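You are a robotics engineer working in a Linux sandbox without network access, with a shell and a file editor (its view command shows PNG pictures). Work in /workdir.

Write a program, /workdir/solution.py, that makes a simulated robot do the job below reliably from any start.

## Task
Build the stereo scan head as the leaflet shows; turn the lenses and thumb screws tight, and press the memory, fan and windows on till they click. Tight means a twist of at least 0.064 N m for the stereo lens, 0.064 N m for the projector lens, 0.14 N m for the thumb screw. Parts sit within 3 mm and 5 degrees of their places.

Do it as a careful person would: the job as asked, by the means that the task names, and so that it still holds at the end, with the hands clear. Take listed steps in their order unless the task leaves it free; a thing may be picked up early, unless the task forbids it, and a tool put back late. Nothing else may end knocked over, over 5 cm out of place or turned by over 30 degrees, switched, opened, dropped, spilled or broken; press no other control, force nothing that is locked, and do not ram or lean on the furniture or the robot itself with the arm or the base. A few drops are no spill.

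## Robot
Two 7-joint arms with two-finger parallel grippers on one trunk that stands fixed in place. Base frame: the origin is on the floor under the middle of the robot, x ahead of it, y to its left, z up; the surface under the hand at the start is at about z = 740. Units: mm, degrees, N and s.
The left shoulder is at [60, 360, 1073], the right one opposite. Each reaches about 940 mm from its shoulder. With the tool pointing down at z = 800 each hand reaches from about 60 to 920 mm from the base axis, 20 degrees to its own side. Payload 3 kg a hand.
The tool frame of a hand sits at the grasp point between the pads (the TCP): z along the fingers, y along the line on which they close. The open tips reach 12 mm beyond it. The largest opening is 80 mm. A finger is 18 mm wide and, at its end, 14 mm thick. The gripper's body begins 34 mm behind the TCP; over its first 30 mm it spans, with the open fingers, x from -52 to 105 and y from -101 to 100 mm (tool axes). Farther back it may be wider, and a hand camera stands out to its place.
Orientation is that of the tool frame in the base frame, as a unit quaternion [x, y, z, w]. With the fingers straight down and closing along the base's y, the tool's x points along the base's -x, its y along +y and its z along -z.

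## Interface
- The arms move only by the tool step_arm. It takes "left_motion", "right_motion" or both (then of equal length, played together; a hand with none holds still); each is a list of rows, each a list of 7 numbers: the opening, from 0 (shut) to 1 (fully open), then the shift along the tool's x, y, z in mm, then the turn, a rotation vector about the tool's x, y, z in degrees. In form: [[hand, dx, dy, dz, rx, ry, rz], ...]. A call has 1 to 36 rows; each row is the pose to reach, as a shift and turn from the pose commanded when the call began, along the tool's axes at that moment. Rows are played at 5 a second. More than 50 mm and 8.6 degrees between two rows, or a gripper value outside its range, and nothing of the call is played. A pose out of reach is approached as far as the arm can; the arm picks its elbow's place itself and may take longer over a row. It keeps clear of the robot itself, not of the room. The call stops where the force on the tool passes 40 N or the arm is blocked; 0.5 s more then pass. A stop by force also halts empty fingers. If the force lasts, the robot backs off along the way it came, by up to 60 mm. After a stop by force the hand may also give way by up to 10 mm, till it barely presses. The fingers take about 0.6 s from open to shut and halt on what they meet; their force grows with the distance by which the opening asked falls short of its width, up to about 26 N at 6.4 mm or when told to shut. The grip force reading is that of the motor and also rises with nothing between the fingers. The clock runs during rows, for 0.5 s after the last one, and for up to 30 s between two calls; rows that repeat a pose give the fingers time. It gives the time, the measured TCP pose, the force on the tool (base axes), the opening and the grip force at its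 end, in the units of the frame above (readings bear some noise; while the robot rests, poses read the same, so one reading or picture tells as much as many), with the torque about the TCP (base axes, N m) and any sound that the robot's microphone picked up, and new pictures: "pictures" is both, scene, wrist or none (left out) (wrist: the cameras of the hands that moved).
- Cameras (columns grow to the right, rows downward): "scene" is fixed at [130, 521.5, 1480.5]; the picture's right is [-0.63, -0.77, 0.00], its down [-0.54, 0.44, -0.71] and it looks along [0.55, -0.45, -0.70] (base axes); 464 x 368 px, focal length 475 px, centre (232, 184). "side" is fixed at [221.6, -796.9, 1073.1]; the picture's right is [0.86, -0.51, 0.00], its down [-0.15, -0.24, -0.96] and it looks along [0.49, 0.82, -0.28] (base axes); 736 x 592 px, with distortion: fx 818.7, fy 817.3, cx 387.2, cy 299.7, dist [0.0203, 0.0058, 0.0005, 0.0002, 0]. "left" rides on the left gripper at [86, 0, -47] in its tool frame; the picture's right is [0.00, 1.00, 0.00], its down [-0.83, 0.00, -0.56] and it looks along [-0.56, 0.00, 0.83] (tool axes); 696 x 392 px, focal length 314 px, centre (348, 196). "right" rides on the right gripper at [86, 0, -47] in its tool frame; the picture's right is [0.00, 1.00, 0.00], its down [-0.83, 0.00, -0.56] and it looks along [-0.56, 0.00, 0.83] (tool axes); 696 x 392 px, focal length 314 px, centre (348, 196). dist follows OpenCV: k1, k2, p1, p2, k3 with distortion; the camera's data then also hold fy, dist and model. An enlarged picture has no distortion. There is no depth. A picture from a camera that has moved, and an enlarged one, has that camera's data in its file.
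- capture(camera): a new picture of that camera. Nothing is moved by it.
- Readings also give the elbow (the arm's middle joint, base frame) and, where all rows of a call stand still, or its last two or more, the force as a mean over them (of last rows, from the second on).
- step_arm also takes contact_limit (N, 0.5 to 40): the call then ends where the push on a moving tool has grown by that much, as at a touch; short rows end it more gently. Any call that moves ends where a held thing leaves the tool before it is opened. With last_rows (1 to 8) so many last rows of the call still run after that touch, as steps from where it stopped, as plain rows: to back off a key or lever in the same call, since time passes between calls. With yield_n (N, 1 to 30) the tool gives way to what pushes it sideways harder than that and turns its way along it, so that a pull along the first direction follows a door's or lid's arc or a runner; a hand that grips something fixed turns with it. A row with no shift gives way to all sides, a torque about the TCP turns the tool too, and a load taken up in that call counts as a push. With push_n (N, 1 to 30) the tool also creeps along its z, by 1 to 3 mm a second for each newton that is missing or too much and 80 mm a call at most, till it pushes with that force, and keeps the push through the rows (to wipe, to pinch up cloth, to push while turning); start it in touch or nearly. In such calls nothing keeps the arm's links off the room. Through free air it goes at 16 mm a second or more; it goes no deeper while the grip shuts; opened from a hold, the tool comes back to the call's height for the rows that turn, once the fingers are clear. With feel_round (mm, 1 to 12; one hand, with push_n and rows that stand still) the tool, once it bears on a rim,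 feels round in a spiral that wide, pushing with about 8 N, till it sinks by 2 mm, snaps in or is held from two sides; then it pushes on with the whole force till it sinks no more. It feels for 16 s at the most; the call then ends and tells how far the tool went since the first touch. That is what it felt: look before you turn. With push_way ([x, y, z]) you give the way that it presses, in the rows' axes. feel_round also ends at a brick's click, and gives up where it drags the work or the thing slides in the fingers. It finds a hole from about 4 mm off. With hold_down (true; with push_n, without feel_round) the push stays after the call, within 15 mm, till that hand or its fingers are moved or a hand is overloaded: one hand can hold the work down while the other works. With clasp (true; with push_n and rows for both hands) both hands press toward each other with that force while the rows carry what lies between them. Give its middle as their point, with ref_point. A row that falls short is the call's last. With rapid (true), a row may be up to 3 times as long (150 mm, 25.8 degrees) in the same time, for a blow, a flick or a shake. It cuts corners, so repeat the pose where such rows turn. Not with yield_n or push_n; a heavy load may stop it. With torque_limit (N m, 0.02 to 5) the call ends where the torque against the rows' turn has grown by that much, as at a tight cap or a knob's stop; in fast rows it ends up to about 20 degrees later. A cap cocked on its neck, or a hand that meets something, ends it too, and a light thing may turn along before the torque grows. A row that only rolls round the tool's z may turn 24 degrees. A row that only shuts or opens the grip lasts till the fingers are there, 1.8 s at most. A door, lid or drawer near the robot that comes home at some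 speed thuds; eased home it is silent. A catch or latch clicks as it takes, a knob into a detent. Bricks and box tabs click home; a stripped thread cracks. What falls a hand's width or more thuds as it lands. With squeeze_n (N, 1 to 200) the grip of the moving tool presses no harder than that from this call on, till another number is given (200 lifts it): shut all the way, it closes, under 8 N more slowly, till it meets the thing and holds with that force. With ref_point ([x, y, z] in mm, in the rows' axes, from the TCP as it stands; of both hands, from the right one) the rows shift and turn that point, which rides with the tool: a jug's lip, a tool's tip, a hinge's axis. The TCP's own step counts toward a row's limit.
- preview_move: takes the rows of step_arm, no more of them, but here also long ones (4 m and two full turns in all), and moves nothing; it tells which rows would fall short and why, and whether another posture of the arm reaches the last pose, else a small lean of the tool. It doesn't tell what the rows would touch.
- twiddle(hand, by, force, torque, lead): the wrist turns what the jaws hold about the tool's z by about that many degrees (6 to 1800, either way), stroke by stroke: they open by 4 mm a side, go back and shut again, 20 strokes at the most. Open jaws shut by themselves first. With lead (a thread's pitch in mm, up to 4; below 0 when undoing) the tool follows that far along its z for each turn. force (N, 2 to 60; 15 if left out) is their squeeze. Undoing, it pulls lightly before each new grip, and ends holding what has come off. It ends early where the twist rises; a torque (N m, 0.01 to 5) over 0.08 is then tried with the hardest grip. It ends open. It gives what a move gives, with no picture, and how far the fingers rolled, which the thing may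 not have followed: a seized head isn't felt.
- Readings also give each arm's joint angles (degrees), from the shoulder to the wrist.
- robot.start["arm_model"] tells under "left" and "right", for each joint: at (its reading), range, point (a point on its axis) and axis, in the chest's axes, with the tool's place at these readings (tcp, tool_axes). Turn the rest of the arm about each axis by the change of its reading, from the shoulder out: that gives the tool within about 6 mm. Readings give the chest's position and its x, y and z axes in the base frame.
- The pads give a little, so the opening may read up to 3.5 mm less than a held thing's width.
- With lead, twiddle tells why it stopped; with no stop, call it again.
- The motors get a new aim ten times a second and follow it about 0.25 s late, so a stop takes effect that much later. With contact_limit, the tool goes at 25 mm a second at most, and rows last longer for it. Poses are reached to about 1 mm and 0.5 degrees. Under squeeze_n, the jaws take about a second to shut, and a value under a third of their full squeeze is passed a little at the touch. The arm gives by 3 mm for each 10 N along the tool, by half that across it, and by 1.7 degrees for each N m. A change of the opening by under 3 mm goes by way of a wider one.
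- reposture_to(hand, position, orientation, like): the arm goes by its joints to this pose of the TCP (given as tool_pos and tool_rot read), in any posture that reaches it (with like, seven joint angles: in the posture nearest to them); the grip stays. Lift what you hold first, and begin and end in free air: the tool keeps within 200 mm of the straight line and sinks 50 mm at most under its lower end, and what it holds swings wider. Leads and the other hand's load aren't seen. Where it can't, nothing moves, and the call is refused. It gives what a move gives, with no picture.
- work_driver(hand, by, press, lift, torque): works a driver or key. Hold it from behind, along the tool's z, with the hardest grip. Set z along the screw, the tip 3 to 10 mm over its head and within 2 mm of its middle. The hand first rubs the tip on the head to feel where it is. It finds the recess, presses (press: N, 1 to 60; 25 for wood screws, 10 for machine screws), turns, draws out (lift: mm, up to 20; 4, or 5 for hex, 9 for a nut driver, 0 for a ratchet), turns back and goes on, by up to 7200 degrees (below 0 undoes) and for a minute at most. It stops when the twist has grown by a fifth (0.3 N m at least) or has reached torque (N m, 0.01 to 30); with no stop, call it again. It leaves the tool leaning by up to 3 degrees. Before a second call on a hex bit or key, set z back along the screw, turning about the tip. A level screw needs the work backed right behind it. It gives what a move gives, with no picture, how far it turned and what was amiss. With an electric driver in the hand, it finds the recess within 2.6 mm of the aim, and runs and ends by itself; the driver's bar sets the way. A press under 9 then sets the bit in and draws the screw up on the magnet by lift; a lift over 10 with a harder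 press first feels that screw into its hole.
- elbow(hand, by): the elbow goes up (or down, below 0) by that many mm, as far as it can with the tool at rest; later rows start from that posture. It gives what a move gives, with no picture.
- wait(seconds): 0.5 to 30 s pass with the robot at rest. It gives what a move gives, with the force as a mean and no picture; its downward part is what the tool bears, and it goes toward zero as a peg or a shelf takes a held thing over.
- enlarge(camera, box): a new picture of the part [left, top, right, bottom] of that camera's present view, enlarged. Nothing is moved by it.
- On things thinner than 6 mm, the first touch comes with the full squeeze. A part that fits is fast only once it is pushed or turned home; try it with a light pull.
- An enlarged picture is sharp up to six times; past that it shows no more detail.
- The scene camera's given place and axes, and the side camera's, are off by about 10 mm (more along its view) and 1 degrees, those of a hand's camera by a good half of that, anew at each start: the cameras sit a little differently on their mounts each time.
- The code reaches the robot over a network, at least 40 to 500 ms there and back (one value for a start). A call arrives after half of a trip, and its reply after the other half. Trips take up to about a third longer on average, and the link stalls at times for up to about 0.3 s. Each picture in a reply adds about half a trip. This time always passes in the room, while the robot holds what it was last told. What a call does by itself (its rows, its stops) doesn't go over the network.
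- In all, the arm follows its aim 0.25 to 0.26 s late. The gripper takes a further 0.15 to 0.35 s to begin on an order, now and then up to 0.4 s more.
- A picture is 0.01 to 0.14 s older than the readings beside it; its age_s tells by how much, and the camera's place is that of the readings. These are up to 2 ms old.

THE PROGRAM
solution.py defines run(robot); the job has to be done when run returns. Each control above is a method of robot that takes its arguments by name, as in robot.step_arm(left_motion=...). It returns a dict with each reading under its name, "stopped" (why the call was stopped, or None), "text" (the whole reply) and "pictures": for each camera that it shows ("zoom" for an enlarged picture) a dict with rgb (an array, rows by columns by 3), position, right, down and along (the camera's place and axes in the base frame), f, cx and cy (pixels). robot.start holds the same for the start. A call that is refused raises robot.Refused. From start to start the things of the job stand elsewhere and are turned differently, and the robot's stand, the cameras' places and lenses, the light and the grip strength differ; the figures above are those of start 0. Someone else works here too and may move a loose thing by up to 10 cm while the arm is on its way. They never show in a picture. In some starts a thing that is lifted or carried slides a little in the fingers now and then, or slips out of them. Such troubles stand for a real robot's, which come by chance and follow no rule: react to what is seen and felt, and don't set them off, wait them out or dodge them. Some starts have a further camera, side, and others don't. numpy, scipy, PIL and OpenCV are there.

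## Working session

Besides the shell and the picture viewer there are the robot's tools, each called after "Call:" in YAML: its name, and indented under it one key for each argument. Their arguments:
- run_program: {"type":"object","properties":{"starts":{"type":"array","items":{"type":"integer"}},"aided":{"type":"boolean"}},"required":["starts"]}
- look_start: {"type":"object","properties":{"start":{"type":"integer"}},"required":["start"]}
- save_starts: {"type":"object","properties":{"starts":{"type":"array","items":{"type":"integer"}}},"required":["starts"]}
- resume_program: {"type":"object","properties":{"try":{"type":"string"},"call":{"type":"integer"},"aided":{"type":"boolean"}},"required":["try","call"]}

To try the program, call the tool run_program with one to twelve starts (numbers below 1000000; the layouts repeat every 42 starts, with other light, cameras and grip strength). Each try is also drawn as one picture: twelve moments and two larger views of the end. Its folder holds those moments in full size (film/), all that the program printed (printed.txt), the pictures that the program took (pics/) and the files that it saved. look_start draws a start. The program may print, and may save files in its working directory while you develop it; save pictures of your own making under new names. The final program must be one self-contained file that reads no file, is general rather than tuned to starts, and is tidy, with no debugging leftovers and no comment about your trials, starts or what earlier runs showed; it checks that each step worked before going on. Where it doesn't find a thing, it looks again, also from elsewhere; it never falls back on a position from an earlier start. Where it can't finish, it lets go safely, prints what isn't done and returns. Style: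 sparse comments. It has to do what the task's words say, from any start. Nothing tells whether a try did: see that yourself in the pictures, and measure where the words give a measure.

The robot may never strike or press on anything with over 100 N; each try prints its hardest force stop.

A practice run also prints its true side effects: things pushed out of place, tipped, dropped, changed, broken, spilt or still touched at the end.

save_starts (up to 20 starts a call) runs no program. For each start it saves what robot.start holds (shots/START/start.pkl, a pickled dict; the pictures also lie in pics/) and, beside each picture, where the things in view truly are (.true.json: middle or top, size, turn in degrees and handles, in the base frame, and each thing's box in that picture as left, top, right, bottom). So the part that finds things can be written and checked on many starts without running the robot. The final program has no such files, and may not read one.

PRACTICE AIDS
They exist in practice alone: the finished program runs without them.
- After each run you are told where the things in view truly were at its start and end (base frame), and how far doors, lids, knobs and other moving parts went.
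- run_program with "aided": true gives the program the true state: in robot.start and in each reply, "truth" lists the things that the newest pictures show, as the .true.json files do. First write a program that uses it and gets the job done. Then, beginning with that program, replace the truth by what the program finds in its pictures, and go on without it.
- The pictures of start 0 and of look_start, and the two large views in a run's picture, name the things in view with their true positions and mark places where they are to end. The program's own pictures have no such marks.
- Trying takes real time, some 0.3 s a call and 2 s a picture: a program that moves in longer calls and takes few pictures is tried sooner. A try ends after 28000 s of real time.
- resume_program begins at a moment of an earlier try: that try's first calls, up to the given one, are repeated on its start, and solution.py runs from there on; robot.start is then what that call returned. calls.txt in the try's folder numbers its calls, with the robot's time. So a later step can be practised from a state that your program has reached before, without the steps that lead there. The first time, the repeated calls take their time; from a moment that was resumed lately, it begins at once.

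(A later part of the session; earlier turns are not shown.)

```bash
cd /workdir; cat src/e_x_rescue.py; sed -n 1,260p src/f_job.py
```

```text
# ---------------------------------------------------------------- planning for a thing that has fallen over

@functools.lru_cache(None)
def fine_surface(kind):
    return surface(kind.solids, min(1.5, kind.radius / 12))


def frame_of(y, z):
    T = np.eye(4)
    T[:3, 1:3] = np.c_[unit(y), unit(z - (z @ unit(y)) * unit(y))]
    T[:3, 0] = np.cross(T[:3, 1], T[:3, 2])
    return T


def pinch(points, normals, x, z):
    """Shuts the pads on points in the tool's axes, with the TCP at x, z: the cost, the middle along y and the width."""
    dx, y, dz = (points - [x, 0, z]).T
    between = (np.abs(dx) < 10.5) & (dz < 13)
    under = between & (dz > -7)
    if not under.any() or dz.min() < -30:
        return None
    low, high = y[under].min(), y[under].max()
    sure = under & (np.abs(dx) < 8) & (dz > -5) & (dz < 11.2)
    touch = [np.c_[dx, dz][sure & (np.abs(y - side) < 0.3) & (k * normals[:, 1] > 0.95)]
             for k, side in ((-1, low), (1, high))]
    middle, width = (low + high) / 2, high - low
    if not all(map(len, touch)) or width > 66 or np.abs(y[between] - middle).max() > width / 2 + 3:
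        return None
    start, end = np.maximum(*(t.min(0) for t in touch)), np.minimum(*(t.max(0) for t in touch))
    extent = np.linalg.norm(end - start)
    if (end - start).min() < -0.5 or extent < 3:
        return None
    return max(0, 12 - extent) ** 2 / 25 + max(0, start[1] - 5) ** 2 / 6, middle, width


def pinches(kind, T):
    """Ways to grip the thing as it lies, as plans without an arm."""
    (points, normals), up = fine_surface(kind), T[2, :3]
    axes = [k * np.eye(3)[i] for k in (-1, 1) for i in ((2,) if kind.round else (0, 1, 2))]
    if kind.round:
        axes += [pose(yaw=yaw)[:3, 1] for yaw in range(0, 360, 30)]
    floor = (points @ up).min()
    for y in (y for y in axes if abs(y @ up) < 0.5):
        for lean in range(-60, 61, 10):
            R = frame_of(y, -up) @ turn([0, lean, 0])
            local, facing, rise = points @ R[:3, :3], normals @ R[:3, :3], up @ R[:3, :3]
            middle, half = (local.max(0) + local.min(0)) / 2, np.ptp(local, axis=0) / 2
            for x in middle[0] + np.linspace(-1, 1, 7) * (half[0] + 1):
                lowest = (floor - rise[0] * x - rise[1] * middle[1] + 9 * abs(rise[0])) / rise[2] - 12
                for z in lowest + np.array([0.3, 2, 4.5, 7.5, 11, 15, 20, 27, 36]) / rise[2]:
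                    found = pinch(local, facing, x, z)
                    if found:
                        cost = found[0] + abs(lean) / 40 + 4 * abs(y @ up) + abs(x - middle[0]) / 30
                        yield Plan(cost, grasp=R @ pose(x, found[1], z), width=round(found[2], 1))


def scoops(kind, T):
    """Loose grips across the thing's middle from any side, good only for moving it."""
    points = apply(T, fine_surface(kind)[0])
    for yaw, lean, share in patch(range(0, 360, 15), range(-60, 61, 10), (0.1, 0.35)):
        corner = 9 * (math.cos(math.radians(lean)) + abs(math.sin(math.radians(lean))))
        level = points[:, 2].min() + share * np.ptp(points[:, 2]) + corner
        H = hand_pose((*points.mean(0)[:2], level), yaw, lean) @ pose(z=-3)
        x, y, z = apply(inv(H), points).T
        across = y[(np.abs(x) < 10.5) & (z < 13)]
        if z.min() > -30 and len(across) and np.ptp(across) < 66:
            grasp, width = inv(T) @ H @ pose(y=(across.min() + across.max()) / 2), np.ptp(across)
            yield Plan(abs(lean) / 40 + width / 8, grasp=grasp, width=round(width), loose=True)


def awkward(arm, hands):
    """An extra cost for leaning poses near the ends of the wrist's ranges."""
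    return np.array([max(0, abs(arm.wrist_turn(H)) - 125) / 8 + 60 * max(0, arm.forearm(H)[2] - 0.85) for H in hands])


def pickups(arm, T, ways, obstacles):
    """Those of the ways that this arm can take without touching anything, the cheapest first."""
    found = []
    for width in {round(w.width) for w in ways}:
        some = [w for w in ways if round(w.width) == width]
        for margin, penalty in MARGINS:
            hands, opening = [T @ w.grasp for w in some], width + 2 * margin
            cost = stance_cost(arm, hands, opening, obstacles, 0.1) + awkward(arm, hands) + penalty
            for back in (8, 20):
                able = np.flatnonzero(np.isfinite(cost))
                cost[able] += 0.2 * stance_cost(arm, [backed(hands[i], back) for i in able], opening, obstacles)
            found += [w._replace(cost=w.cost + c, arm=arm, margin=margin) for w, c in zip(some, cost) if c < np.inf]
            some = [w for w, c in zip(some, cost) if c > 4]
    return sorted(found, key=lambda w: w.cost)


def lying_flat(kind, T):
    """The nearest attitude in which the thing lies on one of its faces; if it is round, with its y level."""
    up = T[2, :3]
    if kind.round:
        T = T @ pose(yaw=math.degrees(math.atan2(up[1], up[0])))
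        up = T[2, :3]
    faces = [k * axis for axis in np.eye(3) for k in (-1, 1)]
    if kind is SCREW:
        faces[-1] = np.array([0.875, 0, 0.485])
    face = T[:3, :3] @ max(faces, key=lambda f: f @ up)
    return turn(unit(np.cross(face, [0, 0, 1])) * math.degrees(math.acos(min(face[2], 1.0)))) @ T


def settled(kind, T, things):
    """The pose as seen, made exact where the thing lies flat, and on the table or on one of the things."""
    half, flat = pose(z=kind.height / 2), lying_flat(kind, T)
    if kind.round:
        T = T @ pose(yaw=math.degrees(math.atan2(T[2, 1], T[2, 0])))
    if np.linalg.norm(rotvec_of(flat @ inv(T))) < 4.5:
        T = pose(*((T @ half)[:3, 3] - (flat @ half)[:3, 3])) @ flat
    lowest = T[2, 3] if tilt_of(T) < 0.1 else apply(T, kind.skin)[:, 2].min()
    below = [t for t in things if t.kind in (CHASSIS, COVER, RACK) and t.covers((T @ half)[:3, 3])]
    levels = [TABLE] + [t.T[2, 3] + max(t.kind.solids, key=lambda s: s[3] * s[4])[6] for t in below]
    gap = min((lowest - level for level in levels), key=abs)
    return raised(T, -gap) if abs(gap) < 2 or lowest < TABLE else T


def resting(kind, T, spot):
    """The pose T moved so that the thing touches the table, with its middle over the spot."""
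    points = apply(T, kind.skin)
    return pose(*(spot[:2, 3] - points.mean(0)[:2]), TABLE - points[:, 2].min()) @ T


def set_down(kind, way, attitude, spot, obstacles):
    """The way, with the thing let go at the spot in that attitude at some yaw, or so near it that it settles there."""
    down = (attitude @ way.grasp)[:3, 2]
    lean, size = 180 - tilt_of(attitude @ way.grasp), np.ptp(apply(attitude, kind.skin), axis=0)
    slack = min(20, 0.6 * math.degrees(math.atan2(size[:2].min(), size[2])))
    best = NO_PLAN
    for tip in (t for t in np.linspace(0, slack, 3) if t <= lean < 60 + t):
        tipped = turn(tip * unit(np.cross(down, [0, 0, -1]))) @ attitude
        goals = [resting(kind, pose(yaw=yaw_of(spot) + yaw) @ tipped, spot)
                 for yaw in range(0, 360, 360 if kind is COVER else 30)]
        hands = [T @ way.grasp for T in goals]
        cost = way.cost + tip / 5 + stance_cost(way.arm, hands, way.width + 10, obstacles, 1) + awkward(way.arm, hands)
        best = cheapest([best, way._replace(cost=cost.min(), goal=goals[cost.argmin()])])
    return best


def fit_in(way, goal, period, obstacles):
    """The way, with the thing taken straight to its goal."""
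    goals = [goal @ pose(yaw=yaw) for yaw in range(0, 360, period or 15)]
    hands = [T @ way.grasp for T in goals]
    if tilt_of(hands[0]) < 142:
        return NO_PLAN
    cost = way.cost + (180 - tilt_of(hands[0])) / 12 + stance_cost(way.arm, hands, way.width + 6, obstacles)
    return way._replace(cost=cost.min(), goal=goals[cost.argmin()])


def top_grasps(kind):
    low, top = kind.grip[1:3]
    return [Plan(abs(pitch) / 10 + max(0, 12 - (top - tips)) ** 2 / 18, grasp=G, width=grip_width(kind, yaw))
            for yaw in range(0, 360, 30 if kind.round else 90) if grip_width(kind, yaw)
            for pitch in (0, -15, 15, -30, 30) for tips in np.arange(low, top - 5, 2.0)
            for G in [grasp_pose(kind, yaw, tips, pitch)] if clears(kind, G)]


def hands_apart(way, other):
    """The room between two hands on one thing, while the second comes and the first goes."""
    D, room = inv(way.grasp) @ other.grasp, np.inf
    for back in (0, 5, 14, 35, 80):
        for still, moving, T in ((way, other, D), (other, way, inv(D))):
            if room > 0:
                skin = apply(T, hand_skin(moving.width + 7) - [0, 0, back])
                room = min(room, signed_distance(hand_solids(still.width), skin).min())
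    return room


def meeting(kind, way, other, obstacles):
    """The cost and the thing's pose at which two hands, one from each side, can both hold it."""
    a, b = way.grasp[:3, 2], other.grasp[:3, 2]
    base = inv(frame_of(way.arm.sign * (b - a), a + b + 0.01 * way.grasp[:3, 0])) @ pose(z=-kind.height / 2)
    turns = [turn([roll, 0, 0]) @ turn([0, angle, 0]) @ base for roll in (0, -20, 20) for angle in range(0, 360, 20)]
    turns = [T for T in turns if max((T @ w.grasp)[2, 2] for w in (way, other)) < 0.2]
    best = np.inf, None
    for level in range(860, 1001, 35) if turns else ():
        poses = [pose(x, 0, level) @ T for x in (540, 600) for T in turns]
        cost = (level - 860) / 70 + np.repeat([1.5, 0], len(turns))
        for w, back in ((way, 0), (way, 70), (other, 0), (other, 90)):
            hands = [T @ w.grasp @ pose(z=-back) for T in poses]
            cost = cost + stance_cost(w.arm, hands, 80, obstacles, 20) + awkward(w.arm, hands)
        best = min(best, (cost.min(), poses[cost.argmin()]), key=lambda b: b[0])
    return best


def handover(kind, ways, takers, obstacles, bound):
    """The cheapest of the ways, under the bound, from which the other hand can take the thing from its top."""
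    pairs = []
    for way in ways[:150]:
        fitting = []
        for other in takers:
            opposed = other.arm is not way.arm and way.grasp[:3, 2] @ other.grasp[:3, 2] < 0.2
            if opposed and way.cost + other.cost < bound and len(fitting) < 6:
                room = hands_apart(way, other)
                if room > 0.8:
                    fitting.append((way.cost + other.cost + 8 * math.exp(-room / 2.5), way, other))
        pairs += fitting
    best = NO_PLAN
    for tries, (cost, way, other) in enumerate(sorted(pairs, key=lambda p: p[0])[:200:4]):
        if cost + 2 > min(bound, best.cost) or best.arm and tries > 10:
            break
        extra, at = meeting(kind, way, other, obstacles)
        best = cheapest([best, way._replace(cost=cost + extra, goal=at, handover=other._replace(margin=3.5))])
    return best


def rescue(kind, T, arms, goal, spot, obstacles, relay=True):
    """A plan that rights the thing lying at T: with one hand, by a handover, or by way of a freer place. A thing
    that cannot stand goes straight to its goal."""
    def finish(way):
        if kind in RACKED:
            return fit_in(way, goal, kind.period, obstacles)
        return set_down(kind, way, np.eye(4), spot, obstacles)

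    def first(ways, then):
        best = NO_PLAN
        for way in ways:
            best = cheapest([best, then(way)]) if way.cost + 1 < best.cost else best
        return best

    def possible(ways):
        return sorted((w for arm in arms for w in pickups(arm, T, ways, obstacles)), key=lambda w: w.cost)

    def moved(way, there):
        extra = stance_cost(way.arm, [there @ way.grasp], way.width + 10, obstacles, -1.5)[0]
        return way._replace(goal=there, cost=way.cost + extra)

    ways = possible(list(pinches(kind, T)))
    best = first(ways, finish)
    if kind is COVER:
        return best
    if best.cost > 9:
        takers = sorted((finish(w._replace(arm=arm)) for w in top_grasps(kind) for arm in arms), key=lambda w: w.cost)
        best = cheapest([best, handover(kind, ways, takers, obstacles, best.cost)])
    if relay and ways and best.cost > ways[0].cost + 14:
        for yaw in (0, 90, 180, 270):
            there = resting(kind, pose(yaw=yaw) @ lying_flat(kind, T), spot)
            way = first(ways[:40], lambda w: moved(w, there))
            if way.cost < best.cost:
                onward = rescue(kind, there, arms, goal, spot, obstacles, False).cost
                best = cheapest([best, way._replace(cost=onward + way.cost / 2 + 4)])
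    if relay and not best.arm:
        poses = [resting(kind, pose(yaw=yaw) @ T, spot) for yaw in range(0, 360, 45)]
        best = first(possible(list(scoops(kind, T))), lambda w: cheapest(moved(w, there) for there in poses))
    return best


# ---------------------------------------------------------------- the job

Step = collections.namedtuple('Step', 'name kind base u entry rest seat click twist')

# A part goes on its base at u along it. Its foot enters at the level `entry`, comes to `rest` under a light
# push and ends at `seat`, clicked home or turned tight.
STEPS = [Step(*s) for s in (
    ('board', BOARD, 'chassis', -62, 31, 25, 25, False, 0),
    ('heat sink', SINK, 'board', -13, 11, 3.1, 3.1, False, 0),
    ('memory', MEMORY, 'board', 22, 9.3, 6.8, 1.6, True, 0),
    ('fan', FAN, 'heat sink', 0, 20, 17, 16, True, 0),
    ('projector', PROJECTOR, 'chassis', 18, 23, 16, 16, False, 0),
    ('left camera', CAMERA, 'chassis', -125, 23, 16, 16, False, 0),
    ('right camera', CAMERA, 'chassis', 125, 23, 16, 16, False, 0),
    ('slide', SLIDE, 'projector', 0, 30, 23.5, 23.5, False, 0),
    ('projector lens', BEAM_LENS, 'projector', 0, 39, 26.4, 24, False, 0.064),
    ('left lens', LENS, 'left camera', 0, 33, 30.2, 28, False, 0.064),
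    ('right lens', LENS, 'right camera', 0, 33, 30.2, 28, False, 0.064),
    ('cartridge', CARTRIDGE, 'chassis', 89, 26, 16, 16, False, 0),
    ('texture camera', TEXTURE, 'chassis', 58, 23, 16, 16, False, 0),
    ('cover', COVER, 'chassis', 0, 28, 16, 16, False, 0),
    ('left screw', SCREW, 'cover', -170, 73, 67, 61, False, 0.14),
    ('right screw', SCREW, 'cover', 170, 73, 67, 61, False, 0.14),
    ('left red window', RED, 'cover', -125, 73, 69.3, 68, True, 0),
    ('white window', WHITE, 'cover', 18, 73, 69.3, 68, True, 0),
    ('green window', GREEN, 'cover', 58, 73, 69.3, 68, True, 0),
    ('right red window', RED, 'cover', 125, 73, 69.3, 68, True, 0))]

# Kind, how many, and the side on which they are laid out (0: either).
KIT = ((COVER, 1, 0),
       (FULL_RACK, 1, 1), (BOARD, 1, 1), (SINK, 1, 1), (FAN, 1, 1), (RED, 2, 1), (GREEN, 1, 1), (WHITE, 1, 1),
       (PROJECTOR, 1, -1), (CAMERA, 2, -1), (TEXTURE, 1, -1), (CARTRIDGE, 1, -1), (SLIDE, 1, -1), (LENS, 2, -1),
       (BEAM_LENS, 1, -1))

# The left hand's place, yaw and pitch for the first pictures; the right hand mirrors them.
SURVEY = ((540, 270, 1000, 0, 0), (690, 350, 970, -90, 0), (690, 110, 915, -90, -10), (620, 70, 915, 0, 15),
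          (690, 110, 915, 75, 0), (680, 150, 930, 75, -28), (740, 200, 940, 0, 0), (650, 110, 1000, 0, 25))

# Places over which to look for a thing that is missing.
STATIONS = np.array([(x, k * y, TABLE + 15)
                     for x, y in ((600, 140), (600, 400), (820, 130), (800, 400), (620, 620)) for k in (1, -1)])

PAD_PLANE = turn([90, 0, 0])
LEAD = 0.9  # of the threads, per turn


class Bench:
    """Where things are, and moving the hands among them."""

    def __init__(self, robot):
        self.arms = [Arm(robot, 'left'), Arm(robot, 'right')]
        self.things, self.named, self.astray = [], {}, False
        self.leaflet = self.cover_spot = self.target = None

    def obstacles(self, *left_out):
        return Obstacles([t for t in self.things if t not in left_out], self.leaflet)

    def blockers(self, near, subjects):
        return [(t.T, t.kind.solids) for t in self.things
                if t not in subjects and distance(t.T, near) < t.kind.radius + 150]

    def loose(self, kind):
        return [t for t in self.things if t.kind is kind and t not in self.named.values()]

    def vacant(self, T):
        return 460 < T[0, 3] < 960 and not any(t.covers(T[:3, 3]) for t in self.things)

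    def park(self, arm):
        home = hand_pose((480, 430 * arm.sign, 1030), 0)
        if np.linalg.norm(arm.aim[:3, 3] - home[:3, 3]) > 20:
            arm.move(arm.lifted(arm.aim, 900), home, speed=48)
        if arm.wound():
            arm.unwind()

    def make_way(self, arm):
        for other in self.arms:
            if other is not arm or arm.wound():
                self.park(other)

    def ways_round(self, arm, goal, cover):
        """Low paths onto the cover from its front: what falls close behind it is beyond the fingers' reach."""
        (u, v, _), (to, _, _) = (apply(inv(cover.T), H[:3, 3]) for H in (arm.aim, goal))
        turning, vias = arm.between(arm.aim, goal, 10), []
        for along, H in ((math.copysign(250, u), turning[len(turning) // 2]), (to, goal))[int(v < -60):]:
            x, y, _ = apply(cover.T, [along, -80, 0])
            vias.append(pose(max(x, 550) - H[0, 3], y - H[1, 3], arm.aim[2, 3] - H[2, 3]) @ H)
        for level in np.arange(arm.aim[2, 3], goal[2, 3], 10):
            path = [arm.lifted(T, level) for T in (arm.aim, *vias)] + [arm.lifted(vias[-1], goal[2, 3]), goal]
            if all(arm.reaches(H) for H in path[1:-1]):
                yield path

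    def ways_across(self, arm, goal):
        """Paths to over the goal, the lowest first. A load is rather taken round a thing than high over it."""
        cover = self.named.get('cover')
        if arm.held and cover and cover.covers((goal @ arm.hold)[:3, 3]) and not cover.covers(arm.held.middle):
            yield from self.ways_round(arm, goal, cover)
        lowest = max(arm.aim[2, 3], goal[2, 3])
        for level in np.arange(lowest, max(lowest, 960) + 1, 10):
            start, end = (arm.lifted(T, level) for T in (arm.aim, goal))
            yield start, end
            if arm.held and distance(start, end) > 100:
                path, aside = arm.between(start, end, 10), np.cross(unit((end - start)[:3, 3]), [0, 0, 1])
                detours = (pose(*by * aside) @ path[int(t * len(path))]
                           for by in (40, -40, 80, -80) for t in (0.5, 0.75))
                yield from ((start, via, end) for via in detours if via[0, 3] > 560 and arm.reaches(via))
        yield start, end

    def travel(self, arm, goal, opening=None):
        """Up, across and down, just high enough to clear everything, even if the load should sag."""
        points = hand_skin(round(max(arm.width, opening or 0)))
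        if arm.held:
            points = np.r_[points, apply(inv(arm.at) @ raised(arm.held.T, -20), arm.held.kind.skin)]
        obstacles = self.obstacles(arm.held)
        for _ in range(2):
            for path in self.ways_across(arm, goal):
                swept = [apply(T, points) for A, B in zip(path, path[1:]) for T in arm.between(A, B, 10)]
                if obstacles.clearance(np.array(swept)).min() > 14:
                    break
            if arm.move((path[0], 25), *path[1:], (goal, 20), speed=22 if arm.held else 40, opening=opening):
                return
            self.park(arm)
        raise Trouble('the way is blocked')

    def look(self, arm, target=None, radius=0.0, subjects=()):
        view = arm.look(target, radius)
        view.blockers += self.blockers(arm.at, subjects)
        return view

    def look_at(self, arm, thing, margin=18):
        return self.look(arm, thing.middle, thing.kind.radius + margin, [thing])

    def vantage(self, arm, thing, wish):
        """The wished pose of the hand, or else one from which the neighbours hide less of the thing."""
        points, blockers, obstacles = apply(thing.T, thing.kind.skin), self.blockers(thing.T, [thing]), self.obstacles()
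        above = [hand_pose(thing.middle + [0, 0, 110], yaw_of(wish @ DOWN) + yaw) @ pose(-x)
                 for yaw in range(0, 360, 45) for x in (20, 50)]
        poses = [wish] + [H for H, cost in zip(above, stance_cost(arm, above, 80, obstacles)) if cost < 2]
        return max(poses, key=lambda H: min(0.75, unhidden(points, apply(H, CAMERA_AT), blockers).mean()))

    def viewpoints(self, point, span, pitches):
        """An arm and three poses from which its camera, `span` away, sees the point from different sides."""
        arm, obstacles = self.arms[int(point[1] < 0)], self.obstacles()
        for tried in (pitches, (5, 20, 35)):
            poses = [hand_pose(point, yaw, pitch) @ pose(*-(CAMERA_AT + span * CAMERA_WAY))
                     for yaw in range(0, 360, 30) for pitch in tried]
            costs = stance_cost(arm, poses, 80, obstacles) + awkward(arm, poses)
            poses = [H for H, cost in zip(poses, costs) if cost < 2.5]
            if len(poses) > 3:
                break
        ball, blockers = point + patch([-8, 8], [-8, 8], [0, 8]), self.blockers(pose(*point), ())
        worth = np.array([0.1 + unhidden(ball, apply(H, CAMERA_AT), blockers).mean() - abs(arm.wrist_turn(H)) / 2000
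                          for H in poses])
        ways, chosen = np.array([H[:3, :3] @ CAMERA_WAY for H in poses]), []
        for _ in range(min(3, len(poses))):
            chosen.append(worth.argmax())
            worth = worth * np.minimum(np.linalg.norm(ways - ways[chosen[-1]], axis=1), 0.9)
        return arm, sorted((poses[i] for i in chosen), key=arm.wrist_turn, reverse=bool(arm.wrist_turn(arm.at) > 0))

    def look_round(self, point, radius=None, span=260):
        """Three views of the point: close ones, `radius` wide, or else wide ones from above."""
        arm, poses = self.viewpoints(point, *((170, (-20, 0, 20)) if radius else (span, (-20, -5))))
        self.make_way(arm)
        views = []
        for H in poses:
            self.travel(arm, H, opening=80)
            views.append(self.look(arm, point if radius else None, radius))
        return views

    def survey(self):
        views = {}
        for arm in self.arms:
            self.park(arm)
        for arm in self.arms:
            s = arm.sign
            views[s] = []
            for x, y, z, yaw, pitch in SURVEY:
                arm.move(hand_pose((x, y * s, z), yaw * s, pitch))
                views[s].append(arm.look())
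            self.park(arm)
            found = find(CHASSIS, views[s][:1], TABLE) or find(CHASSIS, views[s], TABLE)
            if not found:
                raise Trouble('the chassis is nowhere to be seen')
            chassis = calibrate(views[s][:-1], found[0][1])
        self.named['chassis'] = Thing(CHASSIS, chassis)
        self.things.append(self.named['chassis'])
        self.leaflet = find_leaflet([views[1][-1], views[-1][-1]])
        for kind, count, side in KIT:
            seen = [views[side][i] for i in (0, 1, 6)] if side else views[-1][:-1]
            for score, T in find(kind, seen, TABLE, lambda T: self.vacant(T) and T[1, 3] * side >= 0)[:count]:
                if score > 0.38:
                    self.enter(kind, T)
        for kind, count, side in KIT:
            for _ in range(count - len(self.loose(RACK if kind is FULL_RACK else kind))):
                self.seek(kind, pose(650 if side else 840, 250 * side, TABLE, -90))

    def enter(self, kind, T):
        if kind is FULL_RACK:
            self.things += [Thing(RACK, T), Thing(MEMORY, T @ pose(z=18))]
            self.things += [Thing(SCREW, T @ pose(u, 0, 6.2)) for u in (-36, -76)]
        else:
            self.things.append(Thing(kind, T))

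    def examine(self, kind, point, last):
        """Looks closely at the point, and enters the thing if it is there. Tells whether it was."""
        for _ in range(2):
            views = self.look_round(point, kind.radius + kind.height / 2 + 14)
            if len(views) < 2:
                break
            middle = (places(kind, views, self.things, self.leaflet, point, 24, 2) or [(0, point)])[0][1]
            T = Sighting(kind, views, middle, self.obstacles()).recognise()
            if T is not None:
                thing = Thing(kind, settled(kind, T, self.things))
                if thing.stands and kind.period:
                    thing.T = thing.T @ pose(yaw=kind.period * round(yaw_of(inv(thing.T) @ last) / kind.period))
                if all(np.linalg.norm(t.middle - thing.middle) > 9 or t.kind is not kind for t in self.things):
                    self.things.append(thing)
                    return True
            if np.linalg.norm(middle - point) < 12:
                break
            point = middle
        return False

    def spot_large(self, kind, views, last):
        """Enters the cover or the full rack if the wide views show it. Tells whether they do."""
        for score, T in find(kind, views, TABLE, self.vacant, 90)[:1]:
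            note('   spot', kind.name, score, T[:3, 3])
            if score > 0.5:
                self.enter(kind, T)
                return True
        if kind is FULL_RACK:
            return False
        T = Sighting(kind, views, last[:3, 3], self.obstacles()).follow(raised(last, -40), 90, 40)
        if T is not None:
            self.enter(kind, settled(kind, T, self.things))
        return T is not None

    def seek(self, kind, last):
        """Looks for a thing round its last pose, then all over the table."""
        near, tried = Thing(kind, last).middle, []
        for centre in [np.array([*near[:2], TABLE + 15])] + sorted(STATIONS, key=lambda s: np.linalg.norm(s - near)):
            views = self.look_round(centre, span=330 if kind is COVER else 260)
            if not views:
                continue
            if kind in (COVER, FULL_RACK):
                if self.spot_large(kind, views, last):
                    return
                continue
            for _, point in places(kind, views, self.things, self.leaflet, centre, 240, 6):
                note('   place', kind.name, _, point)
                if all(np.linalg.norm(point - p) > 20 for p in tried):
                    tried.append(point)
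                    if self.examine(kind, point, last):
                        return
        raise Trouble(f'the {kind.name} is nowhere to be seen')

    def follow_rack(self):
        """Finds the rack anew, and with it what stands in it. Tells whether it had moved."""
        rack, = self.loose(RACK)
        load = [t for t in self.things if t is rack or t.kind in RACKED and tilt_of(t.T) < 1 and rack.covers(t.middle)]
        self.things = [t for t in self.things if t not in load]
```

```bash
cd /workdir; sed -n 260,730p src/f_job.py; cat src/g_run.py
```

```text
        self.things = [t for t in self.things if t not in load]
        views = self.look_round(rack.middle)
        self.things += load
        starts = (search(RACK.model, rack.T @ pose(yaw=yaw), views, 120, 4.0) for yaw in range(-40, 41, 5))
        T, score = max((settle(RACK, T, views, 5, 5) for T in starts), key=lambda found: found[1])
        note('   rack', score, T[:3, 3], yaw_of(T), rack.T[:3, 3], yaw_of(rack.T))
        shift = T @ inv(rack.T)
        if score < 0.45 or distance(T, rack.T) < 4 and abs(yaw_of(shift)) < 4:
            return False
        for thing in load:
            thing.T = shift @ thing.T
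        return True

    def relocate(self):
        """Finds the chassis anew, and with it all that is on it."""
        arm, chassis = self.arms[1], self.named['chassis']
        body = self.named.get('cover', chassis)
        self.make_way(arm)
        views = []
        for u in (-90, 90):
            self.travel(arm, hand_pose(apply(chassis.T, [u, -30, 185]), yaw_of(chassis.T) + 90), opening=80)
            views.append(self.look(arm, subjects=[body]))
            views[-1].blockers += self.blockers(body.T, [body])
        T, score = settle(body.kind, body.T, views, 6, 2)
        if score < 0.45:
            views = self.look_round(body.middle, span=330)
            for view in views:
                view.blockers = view.blockers[:1]
            score, T = max([(score + 0.03, T)] + find(body.kind, views, body.T[2, 3]), key=lambda found: found[0])
        if score < 0.35:
            raise Trouble('the chassis is nowhere to be seen')
        note('relocate', score, (inv(body.T) @ T)[:2, 3], yaw_of(inv(body.T) @ T))
        self.shift_build(T @ inv(body.T))
        self.astray = False

    def shift_build(self, shift):
        for thing in self.named.values():
            thing.T = shift @ thing.T


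class Job(Bench):
    def choose(self, thing, start, goal):
        obstacles = self.obstacles(thing)
        return cheapest(plan(arm, thing.kind, start, goal, obstacles) for arm in self.arms)

    def free_spot(self, thing):
        if thing.kind is COVER:
            return self.cover_spot
        others = np.concatenate([apply(t.T, t.kind.skin) for t in self.things if t is not thing])[:, :2]
        spots = patch(np.arange(520, 640, 10), np.arange(-150, 151, 15), [TABLE])
        room = np.linalg.norm(spots[:, None, :2] - others, axis=-1).min(1)
        return pose(*spots[(np.minimum(room, 125) - 0.05 * np.abs(spots[:, 1])).argmax()])

    def draw_near(self, cover, goal):
        """A plan that draws the cover over the table to within upright reach."""
        obstacles, middle = self.obstacles(cover), grasp_pose(COVER, 0, 55, 0)
        way = cheapest(plan_stretch(arm, cover.T, obstacles) for arm in self.arms)
        spots = [pose(-dx, dy) @ cover.T for dx in range(0, 121, 10) for dy in range(-160, 161, 20)]
        spots.sort(key=lambda T: 0.05 * distance(T, cover.T)
                   - min(15, max(a.spare_reach(T @ middle) for a in self.arms)))
        for T in spots if way.arm else ():
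            swept = np.array([apply(raised(cover.T + t * (T - cover.T), 18), COVER.skin)
                              for t in np.linspace(0.2, 1, 9)])
            if (way.arm.reaches(T @ way.grasp, 12) and (obstacles.clearance(swept) > np.linspace(5, 17, 9)).all()
                    and stance_cost(way.arm, [T @ way.grasp], 76, obstacles) < 5
                    and self.choose(cover, T, goal).cost < 6):
                return way._replace(goal=T)
        return NO_PLAN

    def route_upright(self, thing, goal):
        """A plan that takes the thing to its goal, or else to a place on the table from which that is easier."""
        direct = self.choose(thing, thing.T, goal)
        if thing.kind in RACKED or direct.arm and tilt_of(direct.grasp) > 179:
            return direct
        if thing.kind is COVER:
            if direct.cost < 3:
                return direct
            return cheapest([self.draw_near(thing, goal), direct._replace(cost=direct.cost + 20)])
        best, total = direct, direct.cost - 2.5
        for yaw in {yaw_of(goal), yaw_of(thing.T)} if thing.kind.period else (0,):
            spot = self.free_spot(thing) @ pose(yaw=yaw)
            onward = self.choose(thing, spot, goal).cost
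            first = self.choose(thing, thing.T, spot) if onward < total else NO_PLAN
            if first.arm and onward + first.cost / 4 < total:
                best, total = first, onward + first.cost / 4
        return best

    def route(self, thing, goal):
        """The next move: this thing, or else a neighbour that is in the way, and its plan."""
        way = self.route_upright(thing, goal) if thing.stands else NO_PLAN
        if not way.arm:
            way = rescue(thing.kind, thing.T, self.arms, goal, self.free_spot(thing), self.obstacles(thing))
        if way.arm:
            return thing, way
        near = [t for t in self.things if t.stands and t.kind.grip and t.kind not in (*RACKED, COVER)
                and t is not thing and t not in self.named.values()]
        for other in sorted(near, key=lambda t: distance(t.T, thing.T))[:3]:
            way = self.choose(other, other.T, self.free_spot(other) @ pose(yaw=yaw_of(other.T)))
            if way.arm and distance(other.T, thing.T) < 130:
                return other, way
        raise Trouble(f'there is no way to grip the {thing.kind.name}')

    def approach(self, thing, way):
        """Goes over the thing and looks. Tells whether it lies as the plan took it to."""
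        arm, kind, before = way.arm, thing.kind, thing.T
        self.make_way(arm)
        over, opening = backed(thing.T @ way.grasp, 45), min(80, way.width + 2 * way.margin)
        stands = [self.vantage(arm, thing, over)]
        if kind is MEMORY and thing.stands:
            stands.insert(0, raised(over, 15) @ pose(y=50 * np.sign(over[:2, 1] @ (arm.shoulder - thing.middle)[:2])))
        views = []
        for H in stands:
            self.travel(arm, H, opening)
            views.append(self.look_at(arm, thing))
        if thing.stands:
            T, score = settle(kind, thing.T, views, *((10, 3) if kind is COVER else (5, 8)))
            thing.T = along_stripes(kind, T, views[-1])
        else:
            T = fit(LIKENESS[kind].model, thing.T, views)
            note('   still there', LIKENESS[kind].score(T, views), distance(T, thing.T))
            score = LIKENESS[kind].score(T, views) - 0.15 if distance(T, thing.T) < 4 else 0
        if score < 0.45:
            thing.T = before
            raise Missing(f'the {kind.name} is not where it was')
        if distance(before, thing.T) > 3 or abs(wrap(yaw_of(thing.T) - yaw_of(before))) > 5:
            return False
        if H is not over:
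            self.travel(arm, over)
        return True

    def shut_on(self, thing, way, goal):
        arm = way.arm
        arm.grip(0)
        if not max(0 if way.loose else way.width - 4, 0.25 * way.width, 1.2) < arm.width < way.width + 3:
            raise Lost(f'the {thing.kind.name} is not gripped')
        dx, _, dz = (inv(goal) @ arm.at)[:3, 3]
        arm.take(thing, inv(way.grasp @ pose(dx, 0, dz)))

    def close_on(self, thing, way):
        arm, goal = way.arm, thing.T @ way.grasp
        thin = apply(thing.T, thing.kind.skin)[:, 2].max() - apply(goal, hand_skin(0))[:, 2].min() < 4
        stop = raised(goal, 2 * thin)
        whole = arm.move((backed(stop, 22), 10), (stop, 5), contact_limit=8)
        if not whole and np.linalg.norm((arm.at - stop)[:3, 3]) > 2.5:
            raise Lost(f'the fingers met something at the {thing.kind.name}')
        if not arm.reply['stopped']:
            arm.home_in(stop, 0.5)
        if thin:
            arm.press(1.5, 9)
        self.shut_on(thing, way, goal)

    def note_hold(self, arm):
        """Keeps how the camera sees the held thing, so as to tell later whether it has slid."""
        thing = arm.held
        view, free = self.look_at(arm, thing, 30), np.array([2, 2, 0.3, 0.02, 0.02, 0.05])
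        T = fit(thing.kind.model, thing.T, [view], free, arm.at @ pose(z=5) @ PAD_PLANE)
        arm.seen = inv(arm.at) @ T if support(thing.kind.model, T, [view])[1] > 0.15 else None
        note('   in hand', support(thing.kind.model, T, [view])[0])

    def drag(self, thing, way):
        arm, shift = way.arm, way.goal @ inv(thing.T)
        self.close_on(thing, way)
        start = raised(arm.aim, 1.5)
        arm.move((start, 2), (shift @ start, 8), contact_limit=12)
        self.release(arm)

    def check_hold(self, arm):
        """Looks whether the held thing has slid down in the fingers, and allows for it. Tells by how much."""
        if arm.seen is None:
            return 0.0
        thing = arm.held
        view, model, T = self.look_at(arm, thing, 30), thing.kind.model, arm.at @ arm.seen
        drop = max(np.arange(0, 24, 0.7), key=lambda d: support(model, raised(T, -d), [view])[0] - 0.08 * (d > 1.5))
        now = fit(model, raised(T, -drop), [view], np.array([0.05, 0.05, 3, 1e-4, 1e-4, 1e-4]), reaches=(1.0, 0.7))
        drop, score = T[2, 3] - now[2, 3], support(model, now, [view])[0]
        note('   SLID' if drop > 0.9 else '   sag', drop, score)
        if drop > 0.9:
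            arm.slid(drop)
        return drop if score > 0.45 else np.inf

    def release(self, arm):
        """Sets the held thing down on what is just below it."""
        thing = arm.held
        arm.press(3, 10)
        arm.press(1, 4)
        arm.let_go(5)
        thing.T = upright(thing.T, TABLE) if tilt_of(thing.T) < 25 else thing.T
        arm.move((backed(arm.aim, 35), 10))

    def put_down(self, arm, goal):
        thing = arm.held
        self.travel(arm, raised(goal, 30) @ inv(arm.hold))
        self.check_hold(arm)
        arm.move((raised(goal, 4) @ inv(arm.hold), 5), contact_limit=4)
        self.release(arm)
        if tilt_of(goal) > 1 or thing.kind in RACKED:
            self.find_anew(thing)

    def lay_aside(self, arm):
        thing = arm.held
        spot, way = self.free_spot(thing), Plan(0, arm, inv(arm.hold), width=arm.width)
        options = (set_down(thing.kind, way, T, spot, self.obstacles(thing))
                   for T in (np.eye(4), lying_flat(thing.kind, thing.T)))
        goal = thing.stood
        if goal is None:
            goal = next((w.goal for w in options if w.arm), resting(thing.kind, thing.T, spot))
        self.put_down(arm, goal)

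    def find_anew(self, thing):
        self.things.remove(thing)
        if thing.kind is COVER or not self.examine(thing.kind, thing.middle, thing.T):
            self.seek(thing.kind, thing.T)

    def hand_over(self, thing, way):
        """The other hand takes the held thing from its top."""
        giver, other, taker = way.arm, way.handover, way.handover.arm
        self.travel(giver, way.goal @ inv(giver.hold))
        views, aside = [self.look_at(giver, thing, 25)], pose(y=70 * taker.sign)
        try:
            far, near = (thing.T @ other.grasp @ pose(z=-back) for back in (80, 40))
            self.travel(taker, aside @ far, other.width + 2 * other.margin)
            for H in (far, near):
                taker.move((H, 15), contact_limit=6)
                views.append(self.look_at(taker, thing, 25))
                views[-1].blockers.append((giver.at, hand_solids(giver.width)))
            T = Sighting(thing.kind, views, thing.middle, self.obstacles(thing)).follow(thing.T, 14, 12)
            if T is None:
                raise Regrip(f'the {thing.kind.name} is not to be seen in the fingers')
            note('   seen in hand', (inv(thing.T) @ T)[:3, 3], rotvec_of(inv(thing.T) @ T))
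            giver.take(thing, inv(giver.at) @ T)
            goal = T @ other.grasp
            if hands_apart(way._replace(grasp=inv(giver.hold)), other) < -0.5:
                raise Regrip(f'the {thing.kind.name} has slid in the fingers')
            if not taker.move((goal @ pose(z=-25), 8), (goal, 4), contact_limit=4):
                raise Regrip('the hands have met')
            taker.home_in(goal, 0.5)
            self.shut_on(thing, other, goal)
        except Trouble as reason:
            taker.let_go()
            self.withdraw(taker)
            raise Regrip(reason)
        giver.let_go()
        self.withdraw(giver)
        self.note_hold(taker)

    def withdraw(self, arm):
        back = arm.aim @ pose(z=-70)
        arm.move((back, 10), (pose(y=70 * arm.sign) @ back, 25))
        self.park(arm)

    def sight(self, arm, step, spin):
        """From over the place, with the part in hand: the place at its base's foot, as the picture shows it."""
        thing, base = arm.held, self.named[step.base]
        offset = pose(step.u, 0, 0, spin)
        hover = raised(base.T @ offset, 110 if thing.kind is COVER else step.entry + 35)
        self.travel(arm, hover @ inv(arm.hold))
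        if self.check_hold(arm) > 6 and thing.kind not in RACKED:
            raise Regrip(f'the {step.name} has slid in the fingers')
        if thing.kind is COVER:
            return base.T @ offset
        view = self.look(arm, apply(base.T @ offset, [0, 0, step.entry]), thing.kind.radius + 30, [base])
        model, free = base.kind.model, FLAT * [1, 1, 1, 1, 1, 1e-4 if base.kind.radius > 100 else 1]
        T, shifted = (fit(model, start, [view], free) for start in (base.T, search(model, base.T, [view], 3)))
        if support(model, shifted, [view])[0] > support(model, T, [view])[0] + 0.08:
            T = shifted
        score = support(model, T, [view])[0]
        if score < 0.55 or self.astray:
            T, score = max((T, score + 0.05), settle(base.kind, base.T, [view], 10, 3), key=lambda found: found[1])
            note('   wide sight', score, (inv(base.T) @ T)[:2, 3], yaw_of(inv(base.T) @ T))
        if score < 0.42:
            self.astray = True
            raise Regrip(f'the {base.kind.name} is not where it was')
        if distance(T, base.T) > 3:
            self.astray = True
            self.shift_build(T @ inv(base.T))
        if step.kind is SLIDE:
            T = T @ pose(yaw=wrap(yaw_of(inv(T) @ self.named['chassis'].T), 180))
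        return T @ offset

    def lower_in(self, arm, step, place, spiral):
        """Lets the held part down into its place, feeling for it if need be. Tells whether it went in."""
        def is_in():
            x, y, z = (inv(place) @ arm.held.T)[:3, 3]
            note('   level', np.array([x, y, z - step.rest]), rotvec_of(inv(place) @ arm.held.T))
            return z < step.rest + 1.1 and math.hypot(x, y) < 3.5
        above = raised(place, step.entry + 3) @ inv(arm.hold)
        if arm.move((above, 8), contact_limit=6):
            arm.home_in(above)
        arm.clicked = False
        arm.press(4, int(step.entry - step.rest) + 9, yield_n=1.5)
        if is_in() or self.check_hold(arm) > 0.9 and is_in():
            return True
        arm.press(5, 18, rock=min(2.5, 90 / arm.held.kind.radius), yield_n=1.5)
        if is_in() or not spiral:
            return is_in()
        self.astray = True
        arm.press(6, 4, feel_round=spiral)
        return is_in() or self.check_hold(arm) > 0.9 and is_in()

    def click(self, arm):
        for force in (8, 14, 20, 26):
            if not arm.clicked:
                arm.press(force, 6)
        if not arm.clicked:
            arm.press(1, 5)
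        return arm.clicked

    def run_down(self, arm, start, step):
        """Turns the part, stroke by stroke, till its twist has risen at the thread's end. Tells whether it has."""
        due, rolled, width = (step.rest - step.seat) / LEAD * 360, 0, arm.width
        for _ in range(round(2 * due / STROKE) + 4):
            # A weak grip may slip on the head before it reaches the higher torque.
            risen = arm.twiddle(STROKE, 250 * step.twist, 0.2 if rolled < due + 600 else 0.16, LEAD) > 1.1 * step.twist
            rolled += arm.reply['fingers rolled']
            if arm.width < width / 2:
                raise Lost(f'the {step.name} is not in its thread')
            if arm.width < width + 4:
                arm.let_go(5)
            if risen and rolled < 0.6 * due:
                arm.move(start @ pose(yaw=STROKE))
                arm.twiddle(-STROKE, 250 * step.twist, 0.3, -LEAD)
                rolled, risen = rolled - STROKE, False
            arm.move(start)
            arm.home_in(start, 0.9)
            if risen:
                return True
        return False

    def tighten(self, thing, step, goal):
        """Turns the part, which stands in its thread, till it is tight. Tells whether it is."""
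        depth, obstacles = step.rest - step.seat, self.obstacles(thing)
        tips = thing.kind.grip[1] - 0.75 * depth
        way = cheapest(plan_strokes(arm, thing.kind, thing.T, tips, obstacles) for arm in self.arms)
        if not way.arm:
            raise Trouble(f'the {step.name} is out of reach')
        note('   strokes', way.arm.side, way.cost, yaw_of(way.grasp @ DOWN))
        if not self.approach(thing, way):
            return False
        arm, start = way.arm, thing.T @ way.grasp
        self.close_on(thing, way)
        tight = self.run_down(arm, start, step)
        if tight and thing.kind is SCREW:
            arm.play([start] * 5 + arm.between(start, start @ pose(yaw=STROKE), 10), 0)
            arm.let_go(5)
        arm.move((raised(arm.aim, 20), 8), (raised(arm.aim, 45), 15))
        if not tight:
            raise Trouble(f'the {step.name} does not get tight')
        thing.T = upright(thing.T, goal[2, 3] - depth)
        self.astray |= not self.is_home(arm, thing, goal)
        return True

    def is_home(self, arm, thing, place):
        """Looks whether the part, let go, sits in its place."""
        view = self.look_at(arm, thing)
        if support(thing.kind.model, thing.T, [view])[1] < 0.15:
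            self.travel(arm, self.vantage(arm, thing, arm.aim))
            view = self.look_at(arm, thing)
        thing.T = along_stripes(thing.kind, fit(thing.kind.model, thing.T, [view]), view)
        off = 0 if not thing.kind.period else abs(wrap(yaw_of(inv(place) @ thing.T), thing.kind.period))
        note('   left', (inv(place) @ thing.T)[:2, 3], off, support(thing.kind.model, thing.T, [view])[0])
        shown = support(thing.kind.model, thing.T, [view])[0] > 0.45
        return shown and distance(place, thing.T) < 3 and off < (2 if thing.kind is SLIDE else 4.5)

    def leave(self, arm, step, place):
        """Lets go of the part in its place. Tells whether the step is done."""
        thing = arm.held
        arm.press(1, 5)
        arm.let_go()
        thing.T = upright(thing.T, place[2, 3] + (step.rest if step.twist else step.seat))
        arm.move((raised(arm.aim, 20), 8), (raised(arm.aim, 45), 15))
        return not step.twist and (self.is_home(arm, thing, place) or step.click)

    def insert(self, arm, step, spin):
        """Puts the held part in. Tells whether the step is done."""
        for spiral in (0,) if step.kind is COVER else (0, 2, 4):
            place = self.sight(arm, step, spin)
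            if self.lower_in(arm, step, place, spiral) and (not step.click or self.click(arm)):
                return self.leave(arm, step, place)
            arm.lift(15)
        raise Regrip(f'the {step.name} does not go in')

    def carry(self, thing, way, step, goal):
        """Carries out the plan. Tells whether that has finished the step."""
        home = thing.kind is step.kind and np.linalg.norm(((way.handover or way).goal - goal)[:3, 3]) < 1
        if thing.stands and thing.T[2, 3] < TABLE + 1 and thing.kind not in RACKED:
            thing.stood = thing.T
            self.cover_spot = thing.T if thing.kind is COVER else self.cover_spot
            if thing.kind is COVER and not home and abs(way.grasp[0, 3]) + 200 * abs(way.grasp[2, 1]) > 20:
                self.drag(thing, way)
                return False
        self.close_on(thing, way)
        self.note_hold(way.arm)
        try:
            way.arm.lift(25)
        except Stuck:
            if not (home and step.click and distance(thing.T, goal) < 3):
                raise
            way.arm.press(20, 6)
            return self.leave(way.arm, step, raised(goal, -step.rest))
        try:
            if way.handover:
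                self.hand_over(thing, way)
                way = way.handover
            if home:
                return self.insert(way.arm, step, yaw_of(inv(goal) @ way.goal))
            self.put_down(way.arm, way.goal)
        except Regrip as reason:
            note('REGRIP', reason)
            print(f'Gripping anew, because {reason}.')
            self.lay_aside(way.arm)
        return False

    def advance(self, thing, step, goal):
        """Makes the next move for the step. Tells whether that has finished it."""
        self.target = thing
        if step.twist and tilt_of(thing.T) < 10 and distance(thing.T, goal) < 5 and thing.T[2, 3] < goal[2, 3] + 4:
            thing.T = upright(thing.T, goal[2, 3])
            return self.tighten(thing, step, goal)
        self.target, way = self.route(thing, goal)
        note(step.name, '/', self.target.kind.name, 'handover' if way.handover else 'final' if distance(way.goal, goal) < 1 else 'relay', way.arm.side, way.cost, way.grasp[:3, 3], lean_and_yaw(self.target.T @ way.grasp), way.margin, way.width, way.loose)
        return self.approach(self.target, way) and self.carry(self.target, way, step, goal)

    def recover(self, thing, reason):
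        """Draws the hands back and finds the thing that has got away."""
        for arm in self.arms:
            if arm.at[2, 3] < 1000:
                arm.let_go(4)
                arm.move((backed(arm.aim, 40), 10))
        if not (isinstance(reason, Missing) and thing.kind in RACKED and self.follow_rack()):
            self.things.remove(thing)
            self.seek(thing.kind, thing.T)

    def fit_part(self, step):
        def rank(thing):
            far = thing.stands * distance(thing.T, goal)
            return self.choose(thing, thing.T, goal).cost if thing.kind is SCREW and far > 5 else far

        self.astray |= step.kind is COVER
        for _ in range(16):
            if self.astray:
                self.relocate()
            goal = self.named[step.base].T @ pose(step.u, 0, step.rest)
            thing = min(self.loose(step.kind), key=rank)
            try:
                if self.advance(thing, step, goal):
                    self.named[step.name] = thing
                    return
            except Lost as reason:
                note('LOST', reason)
                print(f'Looking again, because {reason}.')
                self.recover(self.target, reason)
        raise Trouble(f'the {step.name} does not get into its place')

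    def finish(self):
        """Sets down whatever is held, and draws both hands clear."""
        for arm in self.arms:
            with contextlib.suppress(Trouble, arm.robot.Refused):
                if arm.held:
                    self.lay_aside(arm)
            with contextlib.suppress(Trouble, arm.robot.Refused):
                self.park(arm)


def run(robot):
    job = Job(robot)
    try:
        job.survey()
        for step in STEPS:
            job.fit_part(step)
        print('The scan head is built.')
    except Exception as reason:
        undone = [step.name for step in STEPS if step.name not in job.named]
        print(f'Stopped, because {reason}. Not done:', ', '.join(undone))
    job.finish()
```

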